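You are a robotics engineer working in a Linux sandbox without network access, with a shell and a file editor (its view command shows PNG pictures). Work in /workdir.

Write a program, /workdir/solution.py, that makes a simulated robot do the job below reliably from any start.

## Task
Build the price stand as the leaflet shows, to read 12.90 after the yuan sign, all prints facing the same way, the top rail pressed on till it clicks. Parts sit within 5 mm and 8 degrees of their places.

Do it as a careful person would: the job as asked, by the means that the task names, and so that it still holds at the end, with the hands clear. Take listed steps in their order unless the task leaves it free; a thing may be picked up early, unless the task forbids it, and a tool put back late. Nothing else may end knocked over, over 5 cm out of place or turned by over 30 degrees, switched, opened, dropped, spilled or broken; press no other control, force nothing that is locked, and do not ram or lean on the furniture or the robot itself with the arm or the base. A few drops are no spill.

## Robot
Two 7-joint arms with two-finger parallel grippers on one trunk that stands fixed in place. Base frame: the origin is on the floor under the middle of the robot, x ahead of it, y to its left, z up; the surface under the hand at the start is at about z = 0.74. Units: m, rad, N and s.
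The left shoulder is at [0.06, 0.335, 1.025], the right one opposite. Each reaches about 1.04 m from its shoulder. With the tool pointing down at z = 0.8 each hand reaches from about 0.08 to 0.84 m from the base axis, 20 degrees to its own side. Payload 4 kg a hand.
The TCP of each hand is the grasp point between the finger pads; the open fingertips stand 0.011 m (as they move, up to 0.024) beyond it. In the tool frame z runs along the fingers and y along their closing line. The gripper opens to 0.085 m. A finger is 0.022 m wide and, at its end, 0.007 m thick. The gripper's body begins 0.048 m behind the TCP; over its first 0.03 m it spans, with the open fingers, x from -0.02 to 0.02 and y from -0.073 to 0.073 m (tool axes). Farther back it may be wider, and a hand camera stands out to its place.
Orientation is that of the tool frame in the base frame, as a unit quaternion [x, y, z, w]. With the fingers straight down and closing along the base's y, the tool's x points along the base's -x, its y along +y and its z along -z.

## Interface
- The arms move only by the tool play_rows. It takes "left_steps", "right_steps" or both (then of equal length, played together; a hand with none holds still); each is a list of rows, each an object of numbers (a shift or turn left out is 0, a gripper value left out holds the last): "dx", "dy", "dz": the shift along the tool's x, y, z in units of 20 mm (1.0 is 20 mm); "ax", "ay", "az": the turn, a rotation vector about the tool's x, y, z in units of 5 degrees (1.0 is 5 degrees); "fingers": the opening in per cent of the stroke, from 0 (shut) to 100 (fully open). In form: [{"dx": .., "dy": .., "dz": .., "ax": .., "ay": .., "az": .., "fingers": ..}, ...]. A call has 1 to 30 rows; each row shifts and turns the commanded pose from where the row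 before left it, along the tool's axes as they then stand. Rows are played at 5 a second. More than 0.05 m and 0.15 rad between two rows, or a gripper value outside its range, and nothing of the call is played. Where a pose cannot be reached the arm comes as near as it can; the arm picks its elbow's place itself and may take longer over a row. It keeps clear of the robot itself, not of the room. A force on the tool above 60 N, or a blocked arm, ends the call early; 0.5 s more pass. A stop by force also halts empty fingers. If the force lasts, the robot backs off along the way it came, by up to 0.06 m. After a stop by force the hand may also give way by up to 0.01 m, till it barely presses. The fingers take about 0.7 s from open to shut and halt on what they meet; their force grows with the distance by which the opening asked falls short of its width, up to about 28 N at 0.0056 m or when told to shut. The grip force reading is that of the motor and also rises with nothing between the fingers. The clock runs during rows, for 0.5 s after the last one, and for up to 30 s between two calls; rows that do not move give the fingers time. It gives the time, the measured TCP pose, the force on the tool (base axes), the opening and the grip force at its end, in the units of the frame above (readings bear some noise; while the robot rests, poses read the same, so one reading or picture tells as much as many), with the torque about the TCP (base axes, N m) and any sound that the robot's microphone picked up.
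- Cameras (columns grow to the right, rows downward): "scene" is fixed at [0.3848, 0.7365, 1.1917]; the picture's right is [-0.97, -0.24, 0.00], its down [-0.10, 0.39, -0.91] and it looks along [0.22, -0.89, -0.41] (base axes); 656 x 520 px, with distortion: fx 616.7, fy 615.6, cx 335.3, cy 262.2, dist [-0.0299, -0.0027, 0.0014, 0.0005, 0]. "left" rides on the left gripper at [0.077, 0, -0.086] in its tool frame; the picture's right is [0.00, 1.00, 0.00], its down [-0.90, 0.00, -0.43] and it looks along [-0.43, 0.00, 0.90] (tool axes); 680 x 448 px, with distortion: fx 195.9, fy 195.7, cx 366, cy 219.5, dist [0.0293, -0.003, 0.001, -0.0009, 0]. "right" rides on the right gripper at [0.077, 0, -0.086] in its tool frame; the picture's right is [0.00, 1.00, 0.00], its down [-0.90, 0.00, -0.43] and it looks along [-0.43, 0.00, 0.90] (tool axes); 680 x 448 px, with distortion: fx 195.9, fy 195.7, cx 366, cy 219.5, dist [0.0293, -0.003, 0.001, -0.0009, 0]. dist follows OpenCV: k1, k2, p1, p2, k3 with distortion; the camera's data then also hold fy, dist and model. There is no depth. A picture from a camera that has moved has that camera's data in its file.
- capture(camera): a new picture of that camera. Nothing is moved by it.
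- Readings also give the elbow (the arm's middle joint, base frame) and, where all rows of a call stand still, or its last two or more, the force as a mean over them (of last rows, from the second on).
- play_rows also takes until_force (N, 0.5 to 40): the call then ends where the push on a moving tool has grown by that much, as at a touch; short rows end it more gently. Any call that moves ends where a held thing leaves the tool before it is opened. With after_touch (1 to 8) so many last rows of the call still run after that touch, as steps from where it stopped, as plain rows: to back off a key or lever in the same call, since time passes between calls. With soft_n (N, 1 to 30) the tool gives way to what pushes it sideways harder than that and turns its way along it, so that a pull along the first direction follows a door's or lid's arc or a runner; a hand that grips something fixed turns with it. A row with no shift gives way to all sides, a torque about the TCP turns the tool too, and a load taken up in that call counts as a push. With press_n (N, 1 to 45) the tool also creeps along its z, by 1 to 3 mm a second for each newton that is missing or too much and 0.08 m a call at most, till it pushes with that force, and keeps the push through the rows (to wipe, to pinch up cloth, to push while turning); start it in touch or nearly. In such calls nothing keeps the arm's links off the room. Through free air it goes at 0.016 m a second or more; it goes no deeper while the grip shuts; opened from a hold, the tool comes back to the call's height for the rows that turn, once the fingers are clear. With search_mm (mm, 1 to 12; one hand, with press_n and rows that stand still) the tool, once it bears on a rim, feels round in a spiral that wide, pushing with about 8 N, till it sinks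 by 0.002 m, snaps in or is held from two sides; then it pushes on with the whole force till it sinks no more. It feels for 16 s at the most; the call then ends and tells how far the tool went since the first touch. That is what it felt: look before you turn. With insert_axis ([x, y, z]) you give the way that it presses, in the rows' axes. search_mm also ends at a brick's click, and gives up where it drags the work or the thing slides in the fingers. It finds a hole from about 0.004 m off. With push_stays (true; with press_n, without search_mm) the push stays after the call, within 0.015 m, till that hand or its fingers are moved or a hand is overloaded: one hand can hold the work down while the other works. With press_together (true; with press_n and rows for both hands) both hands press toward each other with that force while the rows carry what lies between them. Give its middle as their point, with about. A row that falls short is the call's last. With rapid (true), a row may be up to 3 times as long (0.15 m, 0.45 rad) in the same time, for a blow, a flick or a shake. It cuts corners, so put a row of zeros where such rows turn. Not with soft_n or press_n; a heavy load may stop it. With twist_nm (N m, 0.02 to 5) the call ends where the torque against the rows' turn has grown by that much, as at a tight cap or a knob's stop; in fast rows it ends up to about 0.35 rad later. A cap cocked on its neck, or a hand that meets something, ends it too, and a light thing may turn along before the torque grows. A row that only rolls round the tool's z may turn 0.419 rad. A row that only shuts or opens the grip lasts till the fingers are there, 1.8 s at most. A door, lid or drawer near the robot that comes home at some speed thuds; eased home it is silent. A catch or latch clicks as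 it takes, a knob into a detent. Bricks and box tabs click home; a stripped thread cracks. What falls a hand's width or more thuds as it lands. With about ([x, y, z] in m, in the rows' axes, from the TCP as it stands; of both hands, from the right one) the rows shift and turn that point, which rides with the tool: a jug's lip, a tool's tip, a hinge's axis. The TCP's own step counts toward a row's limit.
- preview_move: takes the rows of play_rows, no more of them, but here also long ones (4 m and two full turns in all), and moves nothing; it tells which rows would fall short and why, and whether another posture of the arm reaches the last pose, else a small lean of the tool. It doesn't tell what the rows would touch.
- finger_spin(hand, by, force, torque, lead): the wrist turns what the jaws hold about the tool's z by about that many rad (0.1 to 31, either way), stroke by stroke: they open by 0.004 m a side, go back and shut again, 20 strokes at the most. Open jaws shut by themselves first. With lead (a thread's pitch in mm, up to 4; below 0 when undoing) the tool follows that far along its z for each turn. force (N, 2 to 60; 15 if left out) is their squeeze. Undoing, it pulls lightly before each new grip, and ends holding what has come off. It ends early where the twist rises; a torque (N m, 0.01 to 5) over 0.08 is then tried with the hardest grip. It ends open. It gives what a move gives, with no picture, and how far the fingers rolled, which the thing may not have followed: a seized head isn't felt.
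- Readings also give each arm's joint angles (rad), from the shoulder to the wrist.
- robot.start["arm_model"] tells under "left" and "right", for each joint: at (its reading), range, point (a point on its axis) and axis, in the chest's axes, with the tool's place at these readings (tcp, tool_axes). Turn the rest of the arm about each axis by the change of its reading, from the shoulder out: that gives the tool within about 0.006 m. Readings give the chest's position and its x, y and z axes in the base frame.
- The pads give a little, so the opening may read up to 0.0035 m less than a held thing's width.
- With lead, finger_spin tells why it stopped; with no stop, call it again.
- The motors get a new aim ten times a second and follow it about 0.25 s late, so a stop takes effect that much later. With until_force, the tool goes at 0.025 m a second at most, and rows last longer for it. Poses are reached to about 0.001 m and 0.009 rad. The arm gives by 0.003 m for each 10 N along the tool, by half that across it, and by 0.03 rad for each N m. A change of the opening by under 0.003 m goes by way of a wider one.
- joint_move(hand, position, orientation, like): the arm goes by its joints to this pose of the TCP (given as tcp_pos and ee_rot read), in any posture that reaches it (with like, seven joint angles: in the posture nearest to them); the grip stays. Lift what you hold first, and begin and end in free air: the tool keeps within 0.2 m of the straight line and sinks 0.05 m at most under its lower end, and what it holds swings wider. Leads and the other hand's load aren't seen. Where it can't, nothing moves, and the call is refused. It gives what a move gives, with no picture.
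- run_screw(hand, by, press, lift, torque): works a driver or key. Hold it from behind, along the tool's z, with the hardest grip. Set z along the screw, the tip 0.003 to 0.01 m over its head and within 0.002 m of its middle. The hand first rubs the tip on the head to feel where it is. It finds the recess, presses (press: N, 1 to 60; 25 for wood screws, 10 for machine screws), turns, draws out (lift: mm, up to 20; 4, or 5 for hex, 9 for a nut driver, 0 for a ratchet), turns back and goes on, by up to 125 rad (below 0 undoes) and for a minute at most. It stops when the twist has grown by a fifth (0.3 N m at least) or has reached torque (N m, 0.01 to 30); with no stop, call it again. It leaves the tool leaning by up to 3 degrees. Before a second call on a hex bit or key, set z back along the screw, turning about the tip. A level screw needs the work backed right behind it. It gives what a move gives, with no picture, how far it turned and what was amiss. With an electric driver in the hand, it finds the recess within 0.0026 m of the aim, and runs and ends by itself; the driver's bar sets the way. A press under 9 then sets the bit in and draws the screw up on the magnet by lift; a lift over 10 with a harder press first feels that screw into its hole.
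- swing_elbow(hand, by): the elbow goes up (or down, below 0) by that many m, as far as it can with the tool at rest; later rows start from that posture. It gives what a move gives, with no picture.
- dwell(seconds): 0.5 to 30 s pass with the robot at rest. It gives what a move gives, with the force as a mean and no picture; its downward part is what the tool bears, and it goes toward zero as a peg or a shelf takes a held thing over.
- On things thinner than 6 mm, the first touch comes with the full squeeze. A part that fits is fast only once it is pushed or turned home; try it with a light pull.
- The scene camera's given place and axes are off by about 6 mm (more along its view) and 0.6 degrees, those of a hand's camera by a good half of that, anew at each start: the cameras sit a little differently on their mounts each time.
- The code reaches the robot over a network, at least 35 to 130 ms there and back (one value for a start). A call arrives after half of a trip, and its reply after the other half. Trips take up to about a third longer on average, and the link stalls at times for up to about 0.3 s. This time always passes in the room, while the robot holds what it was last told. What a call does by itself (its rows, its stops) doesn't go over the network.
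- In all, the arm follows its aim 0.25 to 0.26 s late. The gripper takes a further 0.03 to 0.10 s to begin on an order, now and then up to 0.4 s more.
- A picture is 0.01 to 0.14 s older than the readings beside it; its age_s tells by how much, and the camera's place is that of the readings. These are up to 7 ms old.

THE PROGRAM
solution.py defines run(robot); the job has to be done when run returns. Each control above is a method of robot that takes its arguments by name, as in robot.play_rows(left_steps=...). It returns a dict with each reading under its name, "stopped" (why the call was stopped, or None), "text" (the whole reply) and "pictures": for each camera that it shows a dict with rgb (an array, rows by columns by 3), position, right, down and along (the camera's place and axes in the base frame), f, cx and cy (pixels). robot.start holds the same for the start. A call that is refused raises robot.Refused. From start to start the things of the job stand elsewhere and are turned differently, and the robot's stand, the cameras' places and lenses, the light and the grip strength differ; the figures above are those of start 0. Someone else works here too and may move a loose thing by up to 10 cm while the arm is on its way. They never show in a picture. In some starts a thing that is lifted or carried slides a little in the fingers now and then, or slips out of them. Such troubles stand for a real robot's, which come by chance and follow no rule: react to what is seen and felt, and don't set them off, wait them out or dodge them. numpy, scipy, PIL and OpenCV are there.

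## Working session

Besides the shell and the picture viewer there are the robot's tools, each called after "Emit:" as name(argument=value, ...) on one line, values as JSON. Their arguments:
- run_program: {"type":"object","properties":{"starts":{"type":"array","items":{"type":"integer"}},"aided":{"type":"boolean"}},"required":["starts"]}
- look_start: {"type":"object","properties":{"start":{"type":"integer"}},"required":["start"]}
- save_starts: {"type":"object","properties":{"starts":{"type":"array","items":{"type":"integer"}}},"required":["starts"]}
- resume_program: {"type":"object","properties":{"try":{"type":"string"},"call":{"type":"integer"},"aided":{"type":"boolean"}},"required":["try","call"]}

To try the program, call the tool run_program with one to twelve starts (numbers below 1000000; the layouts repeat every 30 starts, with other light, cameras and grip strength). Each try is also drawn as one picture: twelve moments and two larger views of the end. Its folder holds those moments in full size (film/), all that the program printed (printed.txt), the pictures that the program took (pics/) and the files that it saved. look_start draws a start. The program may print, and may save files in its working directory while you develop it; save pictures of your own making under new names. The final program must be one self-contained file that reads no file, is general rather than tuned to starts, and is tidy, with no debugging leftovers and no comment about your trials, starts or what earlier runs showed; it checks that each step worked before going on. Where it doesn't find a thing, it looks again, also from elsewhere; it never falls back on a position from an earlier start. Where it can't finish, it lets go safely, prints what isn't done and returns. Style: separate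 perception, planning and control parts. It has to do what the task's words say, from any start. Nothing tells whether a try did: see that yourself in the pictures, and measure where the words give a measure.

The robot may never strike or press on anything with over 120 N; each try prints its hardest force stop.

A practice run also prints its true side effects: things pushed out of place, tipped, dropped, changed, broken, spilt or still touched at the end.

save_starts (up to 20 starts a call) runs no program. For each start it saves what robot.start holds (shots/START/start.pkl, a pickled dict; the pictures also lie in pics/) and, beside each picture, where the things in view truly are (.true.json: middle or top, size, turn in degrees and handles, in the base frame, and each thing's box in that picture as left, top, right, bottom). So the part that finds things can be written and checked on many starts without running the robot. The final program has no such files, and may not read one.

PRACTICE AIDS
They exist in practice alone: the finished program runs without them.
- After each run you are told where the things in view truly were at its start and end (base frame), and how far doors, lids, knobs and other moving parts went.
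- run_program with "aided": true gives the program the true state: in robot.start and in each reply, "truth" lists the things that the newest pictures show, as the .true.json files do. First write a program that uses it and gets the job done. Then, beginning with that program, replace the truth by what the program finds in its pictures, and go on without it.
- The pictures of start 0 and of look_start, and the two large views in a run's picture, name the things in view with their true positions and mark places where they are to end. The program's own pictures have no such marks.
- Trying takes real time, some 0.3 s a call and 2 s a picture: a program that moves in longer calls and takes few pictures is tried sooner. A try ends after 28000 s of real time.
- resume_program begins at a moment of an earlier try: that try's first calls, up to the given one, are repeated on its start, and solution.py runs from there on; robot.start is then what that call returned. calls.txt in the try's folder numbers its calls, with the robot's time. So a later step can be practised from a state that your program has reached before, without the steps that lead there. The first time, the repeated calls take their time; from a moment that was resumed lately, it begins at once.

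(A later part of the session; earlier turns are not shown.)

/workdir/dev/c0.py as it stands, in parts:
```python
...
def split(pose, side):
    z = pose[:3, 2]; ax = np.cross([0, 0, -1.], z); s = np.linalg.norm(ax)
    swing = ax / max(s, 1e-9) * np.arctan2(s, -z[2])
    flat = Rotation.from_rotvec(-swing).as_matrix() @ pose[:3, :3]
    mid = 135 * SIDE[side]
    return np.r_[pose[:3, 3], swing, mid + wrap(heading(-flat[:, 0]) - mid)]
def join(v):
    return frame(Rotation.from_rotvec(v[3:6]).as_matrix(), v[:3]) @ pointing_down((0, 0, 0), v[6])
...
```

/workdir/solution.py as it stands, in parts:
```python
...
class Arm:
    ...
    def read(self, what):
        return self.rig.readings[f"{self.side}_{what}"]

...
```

```bash
cd /workdir && cat dev/build.sh && wc -l src/* && sh dev/build.sh && python3 -c "import ast;ast.parse(open('solution.py').read())" && ls runs | tail -5
```

```text
#!/bin/sh
# dev/build.sh [final] [extra files]
cd /workdir
if [ "$1" = final ]; then cat src/[1-6]_*.py > solution.py; else cat src/[1-6]_*.py dev/hooks.py "$@" > solution.py; fi
python3 -m py_compile solution.py && rm -rf __pycache__
   214 src/1_geometry.py
   328 src/2_parts.py
   799 src/3_perception.py
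   529 src/4_planning.py
   260 src/5_control.py
   463 src/6_job.py
  2593 total
030_start428
030_start431
030_start433
030_start437
030_start444
```

```bash
cd /workdir && cat src/6_job.py
```

```text
# ======================================================================================
# The job
# ======================================================================================

STEPS = ("foot", *SEATS)
PRICE_TILES = [name for name in STEPS if name in TILES]
MOST_SETBACKS = 4  # after so many, a held part is put down and gripped afresh


class Scout:
    """Takes the cameras to where they are needed, and keeps the scene true to what they see."""

    def __init__(self, rig):
        self.rig, self.scene, self.arms = rig, rig.scene, rig.arms
        self.posts = dict.fromkeys(SIDE, (EYE, None))  # from where a hand last watched which seat

    def survey(self, second_round):
        """Views of the whole table by both hands, as far as they can get to their poses."""
        views = []
        for side, arm in self.arms.items():
            arm.other.park()
            for pose in survey_poses(side, second_round):
                with suppress(Setback):
                    if not arm.hand.load and arm.go(pose, STROKE):
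                        views += self.rig.look(arm)
        return views

    def look_round(self, target, distance, count, but=()):
        """Views of a point from several sides, by the nearer hand as far as it can."""
        free = [arm for arm in self.arms.values() if not arm.hand.load]
        free.sort(key=lambda arm: norm(arm.pose[:3, 3] - target) - 2 * SIDE[arm.side] * target[1])
        views = []
        for arm in [arm for arm in free for _ in range(count)]:
            merit = fresh_angle(views, target)
            with suppress(Setback):
                arm.go_first(viewpoints(self.scene, arm.hand, target, distance, merit, but), opening=0)
                views += self.rig.look(arm)
            if len(views) == count:
                break
        return views

    def find_everything(self):
        scene, views = self.scene, self.survey(False)
        for attempt in range(3):
            missing = take_stock(scene, views)
            for arm in self.arms.values():
                arm.update()
            if not missing:
                return
            views += self.survey(True) if attempt == 0 else []
            for name in [name for name in missing if name in scene.poses][:3]:
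                views += self.look_round(scene.middle(name), 0.2, 2, but=[name])
        raise Setback(f"not found: {', '.join(missing)}")

    def find_again(self, name):
        """Looks for a part that fell or was moved: near its last place, then everywhere."""
        scene, kind, last = self.scene, KINDS[name], self.scene.lost[name]
        for arm in self.arms.values():
            if arm.hand.load:
                arm.park()
        near = np.r_[carry(last, kind.body.middle)[:2], TABLE + 0.03]
        area = np.repeat(near[:2], 2) + [-0.3, 0.3, -0.3, 0.3]
        usual = [last] + ([scene.seat(name)] if is_in_turn(scene, name) else [])
        usual += [scene.fixtures[f"holder of {name}"][1]] if name in HOLDERS else []
        views, tried = [], []
        for attempt in range(3):
            views += self.survey(attempt == 2) if attempt else self.look_round(near, 0.27, 3)
            found = locate(scene, views, name, usual, TABLE_AREA if attempt else area)
            for pose, share in found[:2]:
                middle = carry(pose, kind.body.middle)
                if share > 0.25 and all(norm(middle - other) > 0.01 for other in tried):
                    tried.append(middle)
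                    if self.study(name, pose):
                        return
        raise Setback(f"the {name} isn't to be seen")

    def find_lost(self):
        for name in sorted(self.scene.lost, key=list(KINDS).index):
            self.find_again(name)

    def study(self, name, rough):
        """Looks closely at where a part seems to be. Says whether it is there."""
        scene, kind = self.scene, KINDS[name]
        before = (scene.lost | scene.poses)[name]
        scene.move(name, rough)
        middle = scene.middle(name)
        views = self.look_round(middle, 0.14 + 0.7 * kind.body.radius, 3, but=[name])
        scene.forget(name)
        area = np.repeat(middle[:2], 2) + [-0.08, 0.08, -0.08, 0.08]
        for pose, _ in locate(scene, views, name, [rough], area)[:1]:
            if (same := unmoved(scene, views, name, pose)) is not None:
                pose, lead = same, np.inf
            else:
                pose, lead = right_way_round(scene, views, name, pose, before, kind.trust)
            seen = support(scene, views, name, pose) > 0.5
            if seen and not is_one_sided(scene, views, name, pose):
                scene.move(name, pose)
                scene.leads[name] = lead
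                return True
        scene.move(name, before)
        scene.forget(name)
        return False

    def confirm(self, views, name, loose, anew=False):
        """Refits a part at rest; if it has moved, it counts as lost."""
        scene, before = self.scene, self.scene.poses[name]
        guess = slid(scene, views, name, before) if anew else before
        pose, share = best_fit(scene, views, name, [guess], loose)
        distance, angle = gap(pose, before)
        if share < SURE and name in scene.seated[1:] and not is_gone(scene, views, name, before):
            return
        if share < SURE or distance > 5 * MM or angle > 6:
            scene.forget(name)
            raise Setback(f"the {name} isn't where it was")
        scene.move(name, pose)

    def check_seat(self, views, name):
        """Finds where a part has come to rest that was left in its seat."""
        scene = self.scene
        seat = scene.nearest_seat(name, scene.poses[name])
        guesses = [scene.poses[name], *leanings(name, seat)]
        pose, share = best_fit(scene, views, name, guesses, SEATED)
        if share < SURE:
            scene.forget(name)
            raise Setback(f"the {name} isn't to be seen in its seat")
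        scene.move(name, pose)

    def inspect(self):
        """Looks round the finished stand. Gives the parts that are seen not to be in place."""
        scene, amiss = self.scene, []
        views = self.look_round(scene.middle("cassette"), 0.25, 3, but=KINDS)
        for name in STEPS:
            loose = resting_slack(name, EYE) if name == "foot" else SEATED
            guesses = leanings(name, scene.poses[name])
            scene.move(name, best_fit(scene, views, name, guesses, loose)[0])
            gone = is_gone(scene, views, name, scene.poses[name])
            if gone or (name in SEATS and scene.seating(name) == "out"):
                amiss.append(name)
        return amiss

    def watch_seat(self, arm, name):
        """Puts a hand where its camera sees a part's seat while the other works on it."""
        scene, (post, watched) = self.scene, self.posts[arm.side]
        in_view = name == watched or share_in_picture(arm.pose, seat_span(scene, name)) == 1
        if not in_view or gap(arm.pose, scene.poses["foot"] @ post)[0] > 0.015:
            arm.go_first(watch_posts(scene, arm.hand, name), opening=0)
            self.posts[arm.side] = inv(scene.poses["foot"]) @ arm.pose, name

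    def show(self, arm):
        """Shows the held part's hidden face to the other camera, to see which way up it is."""
        scene, hand, name = self.scene, arm.hand, arm.hand.load
        arm.go_first(showings(scene, hand))
        facing = 8 * arm.pose[:3, 2]
        poses = viewpoints(scene, arm.other.hand, scene.middle(name), 0.19, lambda ways: ways @ facing, [name])
        arm.other.go_first(poses, opening=0)
        views = self.rig.look(arm, arm.other)
        measure_load(scene, views, hand)
        pose, trust = scene.poses[name], KINDS[name].trust + scene.leads[name]
        pose, scene.leads[name] = right_way_round(scene, views, name, pose, pose, trust)
        hand.grip = replace(hand.grip, pose=inv(pose) @ arm.pose)
        arm.update()
        arm.other.park()


class Builder:
    """Goes through the leaflet's steps."""

    def __init__(self, robot):
        self.scene = Scene()
        self.rig = Rig(robot, self.scene)
        self.scout = Scout(self.rig)
        self.arms = self.rig.arms
        self.tamps = dict.fromkeys(SEATS, 0)
        self.misses = {name: [] for name in KINDS}  # tool poses at which a grip has failed
        self.dragged = {name: [] for name in KINDS}  # directions in which a part was drawn
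        self.pulls = 0

    # ---- Handling ----

    def holder_of(self, name):
        return next((arm for arm in self.arms.values() if arm.hand.load == name), None)

    def is_latched(self, name):
        return name == "top rail" and self.rig.heard_click

    def is_unlatched(self, name):
        return name == "top rail" and not self.rig.heard_click

    def take_hold(self, name, extra=lambda tool: 0.0):
        """Grips a part at rest, if it can be in another way than those that have failed. Gives
        the arm that holds it and the grasp."""
        scene, misses = self.scene, self.misses[name]

        def doubt(tool):
            return extra(tool) + sum(norm(tool - miss) < 0.5 for miss in misses)

        for number, grasp in zip(range(8), grasps(scene, name, doubt)):
            arm, tool = self.arms[grasp.side], grasp.tool(scene.poses[name])
            seats = is_in_turn(scene, name) and seat_options(scene, arm.side, name, grasp.grip)
            if seats and number == 0:
                self.scout.watch_seat(arm.other, name)
            else:
                arm.other.park()
            if arm.go_past(tool @ shift(z=-grasp.approach), grasp.opening):
                break
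        else:
            misses.append(EYE)
            scene.forget(name)
            raise Setback(f"there is no free grip on the {name}")
        try:
            loose = 0.3 * resting_slack(name, scene.poses[name])
            self.scout.confirm(self.rig.look(arm), name, loose, anew=True)
            arm.close_on(name, grasp)
        except Setback:
            misses.append(tool)
            scene.forget(name)
            raise
        misses.clear()
        return arm, grasp

    def pick_up(self, name):
        arm, grasp = self.take_hold(name)
        if grasp.approach > 1.2 * APPROACH:
            arm.back_off(grasp.approach, step=0.008)
        else:
            arm.lift(30 * MM)
        return arm

    def drag(self, name):
        """Draws a part that can't be gripped into the open. Says whether there was a way."""
        scene = self.scene
        for side, tool, way, back in itertools.islice(drags(scene, name, self.dragged[name]), 6):
            arm = self.arms[side]
            arm.other.park()
            if arm.go_past(tool @ shift(z=-back), opening=0):
                self.misses[name].clear()
                self.dragged[name].append(unit(way))
                scene.move(name, shift(*way) @ scene.poses[name])
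                scene.forget(name)
                if not arm.follow([tool @ shift(z=-15 * MM)], until_force=3):
                    arm.follow([tool @ shift(z=5 * MM)], step=0.002, until_force=2)
                    arm.wipe(4, way)
                arm.back_off(back)
                return True
        return False

    def set_down(self, arm, zones):
        """Puts the held part on the open table."""
        name, stands = arm.hand.load, can_stand(self.scene, arm.hand.load)
        arm.other.park()
        places = free_places(self.scene, arm.hand, zones)
        tool = arm.go_first(places, lambda tool: shift(z=2 * HOVER) @ tool)
        arm.follow([shift(z=-4 * MM) @ tool], step=0.002, until_force=3)
        arm.let_go()
        if not stands:
            self.scene.forget(name)

    def hand_over(self, giver):
        """Passes a part held by its edges to the other hand, which takes it by the top."""
        scene, name, taker = self.scene, giver.hand.load, giver.other
        taker.park()
        if not scene.is_oriented(name):
            self.scout.show(giver)
        _, grasp = giver.go_first(meetings(scene, giver.hand), lambda meeting: meeting[0])
        waits = [grasp.tool(scene.poses[name]) @ shift(z=-back) for back in (0.08, 0.1, 0.12)]
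        if not any(taker.go(wait, grasp.opening) for wait in waits):
            raise Setback("the hands can't meet", taker)
        measure_load(scene, self.rig.look(giver, taker), giver.hand)
        taker.follow([grasp.tool(scene.poses[name]) @ shift(z=-APPROACH)], step=0.015)
        measure_load(scene, self.rig.look(giver, taker), giver.hand)
        taker.close_on(name, grasp)
        giver.let_go(8 * MM)
        giver.back_off(30 * MM)
        giver.park()

    def line_up(self, arm):
        """Brings the held part just over its seat, by both cameras. Gives the seat's turn."""
        scene, hand, name = self.scene, arm.hand, arm.hand.load
        twins = [twin for _, twin in seat_options(scene, arm.side, name, hand.grip)]
        twin = arm.go_first(twins, lambda twin: over_seat(scene, hand, twin, HOVER))
        self.scout.watch_seat(arm.other, name)
        for attempt in range(4):
            views = self.rig.look(arm, arm.other)
            self.scout.confirm(views, "foot", slack(2, 2, 0.5, 0.05, 0.05, 1), anew=attempt == 0)
            if SEATS[name][0] != "foot":
                self.scout.confirm(views, SEATS[name][0], slack(0.5, 0.5, 0.5, 0.5, 0.3, 1))
            if measure_load(scene, views, hand, anew=attempt == 0) < 0.25:
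                hand.setbacks = MOST_SETBACKS
                raise Setback(f"the {name} doesn't sit in the fingers as it did")
            goal = over_seat(scene, hand, twin, 5 * MM)
            error, angle = (arm.pose - goal)[:3, 3], gap(arm.pose, goal)[1]
            if angle > 7 or norm(error[:2]) > 15 * MM:
                raise Setback(f"the {name} has shifted in the fingers")
            if norm(error[:2]) < 0.8 * MM and abs(error[2]) < 3 * MM and angle < 1:
                break
            arm.settle(goal)
        return twin

    def insert(self, arm):
        """Pushes the held part into its seat and lets go of it."""
        scene, hand, name = self.scene, arm.hand, arm.hand.load
        kind, twin = KINDS[name], self.line_up(arm)
        mouth = over_seat(scene, hand, twin, 0)
        if arm.follow([shift(z=-5 * MM) @ mouth], step=0.002, until_force=4):
            arm.press(5, 6, soft_n=2)
        if arm.pose[2, 3] > mouth[2, 3] - 3 * MM or self.is_unlatched(name):
            arm.press(kind.push, 5, search_mm=4)
        arm.press(kind.push, int(8 + 300 * kind.depth), soft_n=2)
        if scene.seating(name) != "home" or self.is_unlatched(name):
            measure_load(scene, self.rig.look(arm, arm.other), hand)
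        amiss = ("out", "high") if name == "top rail" else ("out",)
        strayed = norm((arm.pose - mouth)[:2, 3]) > 6 * MM
        if (strayed or scene.seating(name) in amiss) and not self.is_latched(name):
            arm.ease_off()
            arm.lift(15 * MM)
            raise Setback(f"the {name} didn't go in")
        arm.let_go()
        self.scout.check_seat(self.rig.look(arm, arm.other), name)

    def tamp(self, name):
        """Presses a part that stands in its seat home with the shut fingertips."""
        scene, kind = self.scene, KINDS[name]
        self.tamps[name] += 1
        side, tool = tamping_pose(scene, name)
        arm = self.arms[side]
        self.scout.watch_seat(arm.other, name)
        arm.go_first([shift(z=0.02) @ tool], opening=0)
        arm.settle(shift(z=4 * MM) @ tool)
        arm.follow([shift(z=-3 * MM) @ tool], step=0.002, until_force=3)
        arm.press(kind.push * (1 + self.tamps[name] / 4), 15, soft_n=2)
        arm.ease_off()
        arm.back_off(APPROACH)
        self.scout.check_seat(self.rig.look(arm, arm.other), name)

    # ---- Steps ----

    def place_foot(self):
        """Works toward a free foot where both hands can build on it. Says whether it is so."""
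        scene = self.scene
        way = pull_to_site(scene) if self.pulls < 3 and "pole" not in scene.seated else np.zeros(3)
        zones = building_zones(scene.poses["foot"], way)
        arm = self.holder_of("top rail")
        if "cassette" not in scene.seated and (arm or room([scene.body("top rail")], zones) < 5 * MM):
            self.set_down(arm or self.pick_up("top rail"), zones)
        elif way.any():
            arm, _ = self.take_hold("foot", lambda tool: -2 * abs(tool[:3, 1] @ unit(way)))
            self.pulls += 1
            centred = np.array([np.clip(way[0], -abs(way[1]), abs(way[1])), way[1], 0])
            foot, stops = scene.poses["foot"], [shift(*step) @ arm.pose for step in (centred, way)]
            arm.follow(stops, step=0.005, until_force=28)
            arm.let_go(20 * MM)
            drawn, scene.poses["foot"] = stood("foot", scene.poses["foot"]), foot
            if not self.scout.study("foot", drawn):
                raise Setback("the foot isn't where it was drawn to")
        else:
            return True
        return False

    def fit_part(self, name):
        """Takes a part one stage nearer to its seat. Says whether it is seated."""
        scene, arm = self.scene, self.holder_of(name)
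        if arm is None:
            state = scene.seating(name)
            proud = state == "high" or (state == "home" and self.is_unlatched(name))
            if proud and self.tamps[name] < 2:
                self.tamp(name)
                return False
            if state == "home" or self.is_latched(name):
                return True
            if is_upright(scene.poses[name]) and not scene.is_oriented(name):
                if not self.scout.study(name, scene.poses[name]):
                    raise Setback(f"the {name} isn't where it was")
            awkward = len(self.misses[name]) > 2 or not any(grasps(scene, name))
            if awkward and self.drag(name):
                return False
            arm, self.tamps[name] = self.pick_up(name), 0
        hopeful = arm.hand.setbacks < MOST_SETBACKS
        if hopeful and seat_options(scene, arm.side, name, arm.hand.grip):
            self.insert(arm)
        elif hopeful and not can_stand(scene, name) and any(meetings(scene, arm.hand)):
            self.hand_over(arm)
        else:
            self.set_down(arm, building_zones(scene.poses["foot"], np.zeros(3)))
        return False

    def do_step(self, name):
        """Works on one of the leaflet's steps until it is done."""
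        scene, reasons = self.scene, ["too many tries"]
        for _ in range(24):
            try:
                self.scout.find_lost()
                if self.place_foot() and (name == "foot" or self.fit_part(name)):
                    scene.seated.append(name)
                    scene.move(name, scene.poses[name])
                    return
            except Setback as setback:
                self.recover(setback)
                reasons.append(str(setback))
                if reasons[-5:] == 5 * reasons[-1:]:
                    break
        raise Setback(f"{name}: {reasons[-1]}")

    def recover(self, setback):
        """Lets things come to rest after a setback, and frees an arm that is stuck."""
        for hand in self.scene.hands.values():
            hand.setbacks += 1
        with suppress(Setback):
            self.rig.call("dwell", seconds=1)
            if setback.stuck:
                setback.stuck.free_itself()

    def set_price(self):
        """Puts the tiles in. One that is out of reach waits till the others have made room."""
        for name in PRICE_TILES:
            try:
                self.do_step(name)
            except Setback:
                if self.holder_of(name):
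                    raise
                self.scout.find_lost()
        for name in [name for name in PRICE_TILES if name not in self.scene.seated]:
            self.misses[name].clear()
            self.do_step(name)

    def build(self):
        for arm in self.arms.values():
            arm.home()
        self.scout.find_everything()
        for name in ("foot", "name plate", "pole", "cassette"):
            self.do_step(name)
        self.set_price()
        self.rig.heard_click = False
        for name in ("top rail", "star"):
            self.do_step(name)
        for name in self.scout.inspect():
            self.scene.seated.remove(name)
            if name not in CARDS:
                raise Setback(f"the {name} has left its seat")
            self.scene.forget(name)
            self.do_step(name)
        if not self.is_latched("top rail"):
            raise Setback("the top rail wasn't heard to click")

    def stand_down(self):
        """Puts down what is still held and takes the hands away."""
        for arm in self.arms.values():
            with suppress(Setback):
                if arm.hand.load:
                    self.set_down(arm, [])
            with suppress(Setback):
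                arm.park()


def run(robot):
    builder = Builder(robot)
    try:
        builder.build()
        print("The price stand is built.")
    except Setback as setback:
        left = [name for name in STEPS if name not in builder.scene.seated]
        print(f"Stopped ({setback}). Not done: {', '.join(left) or 'the last check'}.")
    finally:
        builder.stand_down()
```

```bash
cd /workdir && awk 'length>100{print FILENAME":"FNR": "length}' src/*.py; python3 -m pyflakes solution.py 2>&1 | head; python3 - <<'E'
import ast,re
src=''.join(open(f'/workdir/src/{f}').read() for f in sorted(__import__('os').listdir('/workdir/src')) if f.endswith('.py'))
t=ast.parse(src)
names=[]
for n in ast.walk(t):
    if isinstance(n,(ast.FunctionDef,ast.ClassDef)): names.append(n.name)
for n in t.body:
    if isinstance(n,ast.Assign):
        for x in n.targets:
            for y in ast.walk(x):
                if isinstance(y,ast.Name): names.append(y.id)
    if isinstance(n,(ast.Import,ast.ImportFrom)):
        for a in n.names: names.append((a.asname or a.name).split('.')[0])
for nm in names:
    c=len(re.findall(r'\b'+re.escape(nm)+r'\b',src))
    if c<2: print('unused',nm)
# attributes set but never read
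attrs={}
for n in ast.walk(t):
    if isinstance(n,ast.Attribute):
        attrs.setdefault(n.attr,set()).add(type(n.ctx).__name__)
print([a for a,c in attrs.items() if c=={'Store'}])
# unused args / locals
for f in ast.walk(t):
    if isinstance(f,ast.FunctionDef):
        loads={n.id for n in ast.walk(f) if isinstance(n,ast.Name) and isinstance(n.ctx,ast.Load)}
        st={n.id for n in ast.walk(f) if isinstance(n,ast.Name) and isinstance(n.ctx,ast.Store)}|{a.arg for a in f.args.args}
        u=[s for s in st-loads if s not in('_','self')]
        if u: print(f.name,u)
E
```

```text
src/2_parts.py:73: 101
src/3_perception.py:91: 109
src/3_perception.py:181: 101
src/3_perception.py:302: 101
src/3_perception.py:336: 105
src/3_perception.py:459: 104
src/3_perception.py:620: 104
src/4_planning.py:449: 102
src/4_planning.py:471: 102
src/6_job.py:36: 103
src/6_job.py:154: 111
src/6_job.py:343: 102
python3.13: No module named pyflakes
unused wrap
unused run
unused __call__
[]
```

```bash
cd /workdir && cat src/3_perception.py | sed -n 1,420p
```

```text
# ======================================================================================
# Perception
#
# A part is first found roughly by its colour in several views. Its outline is then fitted
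# to the edges in the pictures, and its print tells which way round it is.
# ======================================================================================

HUES = {"red": (0, 1), "yellow": (1, 2), "vivid": (0, 2)}  # the stronger and weaker channel
ALIKE = {"red": ("red", "vivid"), "yellow": ("yellow", "vivid"), "vivid": tuple(HUES)}
ALIKE["pale"] = ("light",)
TABLE_AREA = (0.22, 0.95, -0.55, 0.45)
LOOSE_PARTS = {"foot": (X, Y), "top rail": (X,)}  # and the ways in which a slide shows least
BLOT = Body([box(-50, 50, -50, 50, -5, 5)], 50 * MM)
SURE = 0.35  # the support from which a fit is believed


def slack(x, y, z, round_x, round_y, round_z):
    """How unsure a pose is along (mm) and round (degrees) its own axes."""
    return np.r_[np.array([x, y, z]) * MM, np.radians([round_x, round_y, round_z])]


STANDING = slack(10, 10, 0.5, 1, 0.3, 5)
SEATED = slack(1, 1, 3, 2, 1, 1)
LOOSE = slack(10, 10, 10, 10, 10, 10)
ERROR_SLACK = {"arm": slack(1.5, 1.5, 1, 0.01, 0.01, 0.1), "camera": slack(3, 3, 3, 0.4, 0.4, 0.4)}


def level(rgb, look):
    """A measure that grows evenly with the share of a pixel that has the look."""
    if look in HUES:
        return 0.45 * rgb[..., HUES[look][0]] - rgb[..., HUES[look][1]]
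    return np.minimum(rgb[..., 0], rgb[..., 1] + 0.1) if look == "light" else -rgb.mean(-1)


def strength(rgb, look):
    """The same measure, freed from how well the spot is lit."""
    if look in HUES:
        strong, weak = (rgb[..., channel] for channel in HUES[look])
        return 3 * (strong - weak) / (strong + weak + 0.15)
    return 2 * np.log(abs(level(rgb, look)) + 0.3) * (1 if look == "light" else -1)


def sample(image, pixels):
    """The image's values at an array of pixel places with two leading axes."""
    return cv2.remap(image, pixels.astype(np.float32), None, cv2.INTER_LINEAR)


@dataclass
class Hand:
    side: str
    chain: Chain
    angles: np.ndarray = None
    pose: np.ndarray = None
    opening: float = 0.0
    load: str = None
    grip: Grip = None
    setbacks: int = 0  # since it took hold of its load


class Scene:
    """What is known: where the parts and hands are, and what else stands on the table."""

    def __init__(self):
        self.poses = {}
        self.lost = {}  # the last poses of parts that have to be found again
        self.rests = {}  # the poses in which parts stood before they were gripped
        self.leads = {}  # how clearly it was seen which way round a part is
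        self.seated = []
        self.fixtures = {}
        self.hands = {}
        self.errors = {(side, what): EYE for side in SIDE for what in ("arm", "camera")}

    @property
    def floor(self):
        """The height under which there may be things that aren't known."""
        return TABLE if len(self.poses) == len(KINDS) else TABLE + 0.1

    def body(self, name):
        return KINDS[name].body, self.poses[name]

    def middle(self, name):
        return carry(self.poses[name], KINDS[name].body.middle)

    def is_oriented(self, name):
        return self.leads.get(name, np.inf) > 0.4

    def bodies(self, but=(), changed=None):
        """The body, pose and look of the parts and fixtures."""
        poses = self.poses | (changed or {})
        parts = [(KINDS[n].body, pose, KINDS[n].look) for n, pose in poses.items() if n not in but]
        fixed = [(*f, "light" if n == "leaflet" else None) for n, f in self.fixtures.items() if n not in but]
        return parts + fixed

    def seat(self, name):
        """Where a part is to end."""
        taker, place = SEATS[name]
        return (self.lost | self.poses)[taker] @ place

    def nearest_seat(self, name, pose):
        """A part's seat, turned as near to a pose as the part's shape allows."""
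        seats = [self.seat(name) @ twin for twin in KINDS[name].twins]
        return min(seats, key=lambda seat: gap(seat, pose)[1])

    def seating(self, name):
        """Whether a part is "home" in its seat, stands "high" in it, or is "out" of it."""
        pose = self.aligned(name, self.poses[name])
        error = carry(inv(self.seat(name)), pose[:3, 3])
        if norm(error[:2]) > 4 * MM or gap(self.seat(name), pose)[1] > 8 or error[2] < -5 * MM:
            return "out"
        tilt = abs(pose[2, 0] - self.seat(name)[2, 0]) * KINDS[name].body.high[0]
        if error[2] < 3.5 * MM and error[2] + tilt < 4.5 * MM:
            return "home"
        return "high" if error[2] < KINDS[name].depth * 2 / 3 else "out"

    def aligned(self, name, pose):
        """The same place of a part, in the axes that are most like those of its seat."""
        return pose @ inv(self.nearest_seat(name, pose)) @ self.seat(name)

    def move(self, name, pose):
        """Sets a part's pose; what is seated on it goes along."""
        before = self.lost.pop(name) if name in self.lost else self.poses[name]
        if name in self.seated and name in SEATS:
            pose, before = self.aligned(name, pose), self.aligned(name, before)
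        self.poses[name] = pose
        for other in self.seated:
            if other in SEATS and SEATS[other][0] == name and other in self.poses:
                self.move(other, pose @ inv(before) @ self.poses[other])

    def forget(self, name):
        """Notes that a part is no longer where it was."""
        if name in self.poses:
            self.lost[name] = self.poses.pop(name)


class Relief:
    """The heights of all that stands on the table, widened by a margin."""

    CORNER, CELL, SIZE = np.array([0.0, -1.0]), 5 * MM, np.array([260, 400])

    def __init__(self, bodies, floor=TABLE, margin=15 * MM):
        heights = np.full(self.SIZE[::-1], floor, np.float32)
        solids = [corners for body, pose, *_ in bodies for corners in carry(pose, body.corners)]
        for corners in sorted(solids, key=lambda corners: corners[:, 2].max()):
            top = max(corners[:, 2].max(), floor)
            cv2.fillConvexPoly(heights, cv2.convexHull(self._cells(corners)), top)
        disc = cv2.getStructuringElement(cv2.MORPH_ELLIPSE, [2 * round(margin / self.CELL) + 1] * 2)
        self.heights = cv2.dilate(heights, disc)

    def _cells(self, points):
        cells = ((points[..., :2] - self.CORNER) / self.CELL).round().astype(np.int32)
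        return cells.clip(0, self.SIZE - 1).astype(np.int32)

    def under(self, points):
        cells = self._cells(points)
        return self.heights[cells[..., 1], cells[..., 0]]


class View:
    """One picture of a hand's camera, with the hands as they stood."""

    def __init__(self, side, picture, hands, scene):
        self.side, self.scene = side, scene
        self.readings = hands
        self.focal = float(picture["f"]), float(picture.get("fy", picture["f"]))
        self.centre = float(picture["cx"]), float(picture["cy"])
        self.dist = [float(value) for value in picture.get("dist", np.zeros(5))]
        self.size = picture["rgb"].shape[1::-1]
        rgb = picture["rgb"].astype(np.float32)
        self.rgb = rgb / self._table_colour(rgb)
        self._evidence = {}

    @staticmethod
    def _table_colour(rgb):
        pixels = rgb[: len(rgb) // 2 : 3, ::3].reshape(-1, 3)
        pale = pixels[np.ptp(pixels, axis=1) < 0.3 * pixels.max(1)]
        return np.percentile(pale if len(pale) else pixels, 80, axis=0).astype(np.float32) + 1

    @property
    def hands(self):
        errors = self.scene.errors
        return [(body, errors[s, "arm"] @ pose, "dark") for s, (body, pose) in self.readings.items()]

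    @property
    def pose(self):
        errors, tool = self.scene.errors, self.readings[self.side][1]
        return errors[self.side, "arm"] @ tool @ MOUNT @ errors[self.side, "camera"]

    def project(self, points, border=2):
        """The pixels of points, their depths, and whether they are in the picture."""
        pose = self.pose
        local = pose[:3, :3].T @ points.reshape(-1, 3).T - (pose[:3, 3] @ pose[:3, :3])[:, None]
        x, y, depth = local.astype(np.float32).reshape(3, *points.shape[:-1])
        x, y = x / np.maximum(depth, MM), y / np.maximum(depth, MM)
        (k1, k2, p1, p2, _), (width, height) = self.dist, self.size
        r2 = np.minimum(x * x + y * y, 6)
        gain = 1 + r2 * (k1 + r2 * k2) + 2 * p1 * y + 2 * p2 * x
        u = (x * gain + p2 * r2) * self.focal[0] + self.centre[0]
        v = (y * gain + p1 * r2) * self.focal[1] + self.centre[1]
        inside = (u > border) & (v > border) & (u < width - border) & (v < height - border)
        return np.stack([u, v], -1), depth, inside & (depth > 0.01) & (r2 < 6)

    def _light_and_ground(self, width):
        """The picture's lightness, and the same without light things of less than some width."""
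        value = level(self.rgb, "light")
        return value, cv2.morphologyEx(value, cv2.MORPH_OPEN, np.ones((width, width), np.uint8))

    def evidence(self, look):
        """For each pixel, how surely (0 to 1) it has the look. "light" is lighter than the
        table, "pale" only lighter than what lies round it."""
        if look not in self._evidence:
            if look == "light":
                value, ground = self._light_and_ground(61)
                value = (value / np.maximum(ground, 0.95) - 1.05) / 0.15
            elif look == "pale":
                value, ground = self._light_and_ground(35)
                value = (value - ground - 0.12) / 0.12
            elif look == "dark":
                value = (0.62 - self.rgb.max(-1)) / 0.14
            else:
                value = (strength(self.rgb, look) - 0.35) / 0.4
            value = np.clip(value, 0, 1)
            if look in ("yellow", "vivid"):
                value = cv2.morphologyEx(value, cv2.MORPH_CLOSE, np.ones((5, 5), np.uint8))
            self._evidence[look] = cv2.GaussianBlur(cv2.dilate(value, None), (0, 0), 1)
        return self._evidence[look]

    def screen(self, look, bodies):
        """For each pixel, the depth behind which known things hide or mimic the look."""
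        limit = np.full(self.size[::-1], 9.0, np.float32)
        patches = []
        for body, pose, own_look in bodies + self.hands:
            lens_outside = (body.planes_at(pose) @ self.pose[:, 3] > 0).any(1)
            for lattice in carry(pose, body.lattices[lens_outside]) if own_look else ():
                pixels, depth, inside = self.project(lattice, border=-150)
                if inside.sum() > 2:
                    mimic = own_look in ALIKE.get(look, (look,))
                    patches.append((0.0 if mimic else float(depth[inside].max()), pixels[inside]))
        for depth, pixels in sorted(patches, key=lambda patch: -patch[0]):
            cv2.fillConvexPoly(limit, cv2.convexHull(pixels.round().astype(np.int32)), depth)
        return cv2.erode(limit, np.ones((5, 5), np.uint8))


class ColourField:
    """How well the views agree that something with a look is at a point."""

    def __init__(self, look, views, bodies):
        self.layers = [(view, view.evidence(look), view.screen(look, bodies)) for view in views]

    def __call__(self, points):
        total = seen = 0.0
        for view, evidence, screen in self.layers:
            pixels, depth, inside = view.project(points)
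            inside &= depth < sample(screen, pixels)
            total, seen = total + inside * sample(evidence, pixels), seen + inside
        return total / np.maximum(seen + 0.1, 1.6)


def probes(kind, rest, rng, count=56):
    """A part laid on the origin, points that then show its look, and points in free air."""
    body = kind.body
    corners = carry(rest, body.corners.reshape(-1, 3))
    low, high = corners.min(0), corners.max(0)
    laid = shift(*-(low + high)[:2] / 2, -low[2]) @ rest
    half = (high - low) / 2 + [14 * MM, 14 * MM, 0]
    points = rng.uniform(-half * [1, 1, 0], half * [1, 1, 2], (10000, 3))
    if kind.look == "light":
        points[:, 2] = (high - low)[2] - 0.5 * MM
    away = body.distance(carry(inv(laid), points))
    beside = np.isinf(first_hit(body.planes_at(laid), 10 * Z, points - 10 * Z))
    air = beside & (away > 4 * MM) & (away < 14 * MM)
    return laid, points[away < 0][:count], points[air][:count]


def rater(field, solid, air, leniency, tilt_cost):
    """A function that rates states (place and three angles) of a part with these probes."""
    points = np.r_[solid, air]

    def rate(states):
        turns = Rotation.from_euler("xyz", states[:, 3:]).as_matrix()
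        values = field(points @ turns.transpose(0, 2, 1) + states[:, None, :3])
        inside, outside = np.hsplit(values, [len(solid)])
        tilt = norm(states[:, 3:5], axis=1)
        return (inside**2).mean(1) - (outside**leniency).mean(1) - tilt_cost * tilt

    return rate


def pose_of(state):
    return frame(Rotation.from_euler("xyz", state[3:]).as_matrix(), state[:3])


def search(kind, views, bodies, area, count, fallen=False):
    """The likeliest rough poses of a part within an area (x0, x1, y0, y1): some number of
    them, and the best for each way in which it may rest."""
    rng = np.random.default_rng(0)
    field = ColourField(kind.look, views, bodies)
    leniency = 2 if fallen and kind.look == "light" else 6
    spots = footholds(kind, bodies, area, fallen, rng)
    found = []
    for number, rest in enumerate(kind.rests if fallen else [EYE]):
        laid, solid, air = probes(kind, rest, rng)
        rate, states = rater(field, solid, air, leniency, 0.3), seed_states(field, solid, spots, rng)
        size = norm(solid[:, :2], axis=1).max()
        steps = slack(10, 10, 3 * fallen, 8 * fallen, 8 * fallen, 0.55 / max(size, 0.02))
        for state, score in zip(*climb(rate, states, steps, size, 3 * count + 12, rng)):
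            found += [(score, number, pose_of(state) @ laid)] if score > 0.1 else []
    found.sort(key=lambda entry: -entry[0])
    poses = np.array([pose for _, _, pose in found]).reshape(-1, 4, 4)
    firsts = np.unique([number for _, number, _ in found], return_index=True)[1]
    return list(poses[sorted({*firsts, *apart(footprints(kind.body, poses), 0.015, count)})])


def search_on_foot(kind, views, bodies, foot, count):
    """The likeliest rough poses of a light part that lies or leans on the dark foot."""
    rng = np.random.default_rng(0)
    laid, solid, air = probes(kind, FACE_UP, rng)
    rate = rater(ColourField("pale", views, bodies), solid, air, 2, 0)
    states = rng.uniform(-1, 1, (20000, 6)) * slack(100, 80, 28, 70, 0, 180)
    states[:, :3] = carry(foot @ shift(z=33 * MM), states[:, :3])
    states, scores = climb(rate, states, slack(8, 8, 8, 12, 8, 12), 0.04, 20, rng)
    return [pose_of(state) @ laid for state in states[np.argsort(-scores)[:count]]]


def footprints(body, poses):
    """For poses of a body, numbers that are alike where it fills about the same room."""
    axes = poses[:, :3, :3] * (body.high - body.low) / 2
    extents = axes @ axes.transpose(0, 2, 1) / body.radius / 2
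    return np.c_[(poses @ shift(*body.middle))[:, :3, 3], extents.reshape(-1, 9)]


def footholds(kind, bodies, area, fallen, rng, count=60000):
    """Random places in an area, each at a height on which a part may rest there."""
    spots = np.c_[rng.uniform(area[::2], area[1::2], (count, 2)), rng.choice(kind.floors, count)]
    if fallen:
        nearby = spots + rng.normal(0, 0.02, spots.shape)
        spots[:, 2] = Relief([entry for entry in bodies if entry[0] is not BLOT], margin=0).under(nearby)
    return spots


def seed_states(field, solid, spots, rng, count=2000):
    """Random places and headings that put some point of the part on its colour."""
    anchors = solid[rng.integers(len(solid), size=len(spots))]
    values = field((spots + anchors * Z).reshape(-1, 100, 3)).ravel() ** 4 + 1e-9
    picks = rng.choice(len(spots), count, p=values / values.sum())
    angles = np.c_[np.zeros((count, 2)), rng.uniform(-np.pi, np.pi, count)]
    places = spots[picks] - Rotation.from_rotvec(angles).apply(anchors[picks] * (X + Y))
    return np.c_[places, angles]


def climb(rate, states, steps, size, count, rng, brood=24):
    """Improves the best few states that lie apart by ever smaller random steps."""
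    states = states[np.argsort(-rate(states))]
    turns = size / 3 * np.c_[np.cos(2 * states[:, 5]), np.sin(2 * states[:, 5])]
    states = states[apart(np.c_[states[:, :2], turns], 0.015, count)]
    for scale in np.geomspace(1, 0.12, 12):
        moves = rng.normal(size=(len(states), brood, 6)) * steps * scale
        moves[:, 0] = 0
        trials = states[:, None] + moves
        trials[..., 2] = np.maximum(trials[..., 2], TABLE)
        scores = rate(trials.reshape(-1, 6)).reshape(len(states), brood)
        states = trials[np.arange(len(states)), scores.argmax(1)]
    return states, scores.max(1)


def apart(points, distance, count):
    """The numbers of the first points that keep a distance from each other."""
    free, kept = np.ones(len(points), bool), []
    while free.any() and len(kept) < count:
        kept.append(free.argmax())
        free &= norm(points - points[kept[-1]], axis=1) > distance
    return kept


def outline(view, kind, pose, others):
    """Visible edge points of a part, their directions, their outward normals, and whether
    the part is sure to have more of its look there than what lies beside it."""
    body, eye, axes = kind.body, view.pose[:3, 3], pose[:3, :3].T
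    points, along = carry(pose, body.points), body.along @ axes
    one, two = body.one @ axes, body.two @ axes
    shown = [dot(face, points - eye) < 0 for face in (one, two)]
    top = [seen & (face[:, 2] > 0.7) for seen, face in zip(shown, (one, two))]
    bright = (top[0] != top[1]) & (kind.look == "light")
    outward = np.where(np.where(bright, top[0], shown[0])[:, None], two, one)
    out = unit(np.cross(along, points - eye))
    out *= np.sign(dot(out, outward))[:, None]
    points = points + kind.bevel * (out - one - two) * (shown[0] != shown[1])[:, None]
    keep = np.flatnonzero(((shown[0] != shown[1]) | bright) & view.project(points)[2])
    if len(keep):
        sight = points[keep] - eye
        step = out[keep] * norm(sight, axis=1, keepdims=True) / view.focal[0]
        planes, beside = body.planes_at(pose), sight + kind.bevel * out[keep]
        hits = [first_hit(planes, eye, beside + k * step) for k in (0.5, 2.5)]
        clear = np.isinf(hits).all(0) | bright[keep]
        for planes, look in in_the_way(others + view.hands, eye, sight):
            limit = np.inf if look in ALIKE.get(kind.look, (kind.look,)) else 1.0
            clear &= first_hit(planes, eye, sight - 1.5 * step) >= 1.0
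            clear &= first_hit(planes, eye, sight + 2.5 * step) >= limit
        keep = keep[clear]
    return points[keep], along[keep], out[keep], bright[keep] | (kind.look != "light")


def in_the_way(bodies, eye, sight):
    """The planes and the look of those bodies near which some line of sight passes."""
    middles = np.array([pose[:3, :3] @ body.middle + pose[:3, 3] for body, pose, _ in bodies]) - eye
    misses = dot(middles, middles) - np.maximum(middles @ unit(sight).T, 0).max(1) ** 2
    near = [entry for entry, miss in zip(bodies, misses) if miss < (entry[0].radius + 5 * MM) ** 2]
    return [(body.planes_at(pose), look) for body, pose, look in near]


def match_edges(view, kind, pose, others, reach):
    """Looks for the outline's edges within reach pixels. Gives the points, their normals in
    pixels per metre, the offsets in pixels (nan where there is no edge) and their weights."""
    points, along, out, sure = outline(view, kind, pose, others)
    pixels, _, inside = view.project(points, border=reach + 4)
    if not inside.any():
        return np.empty((0, 3)), np.empty((0, 3)), np.empty(0), np.empty(0)
    points, along, out, sure, pixels = (a[inside] for a in (points, along, out, sure, pixels))
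    tangent, across = ((view.project(points + 3e-4 * a)[0] - pixels) / 3e-4 for a in (along, out))
    weights = np.minimum(norm(tangent, axis=1) * 2.5 * MM / 3, 1)
    tangent = unit(tangent)
```

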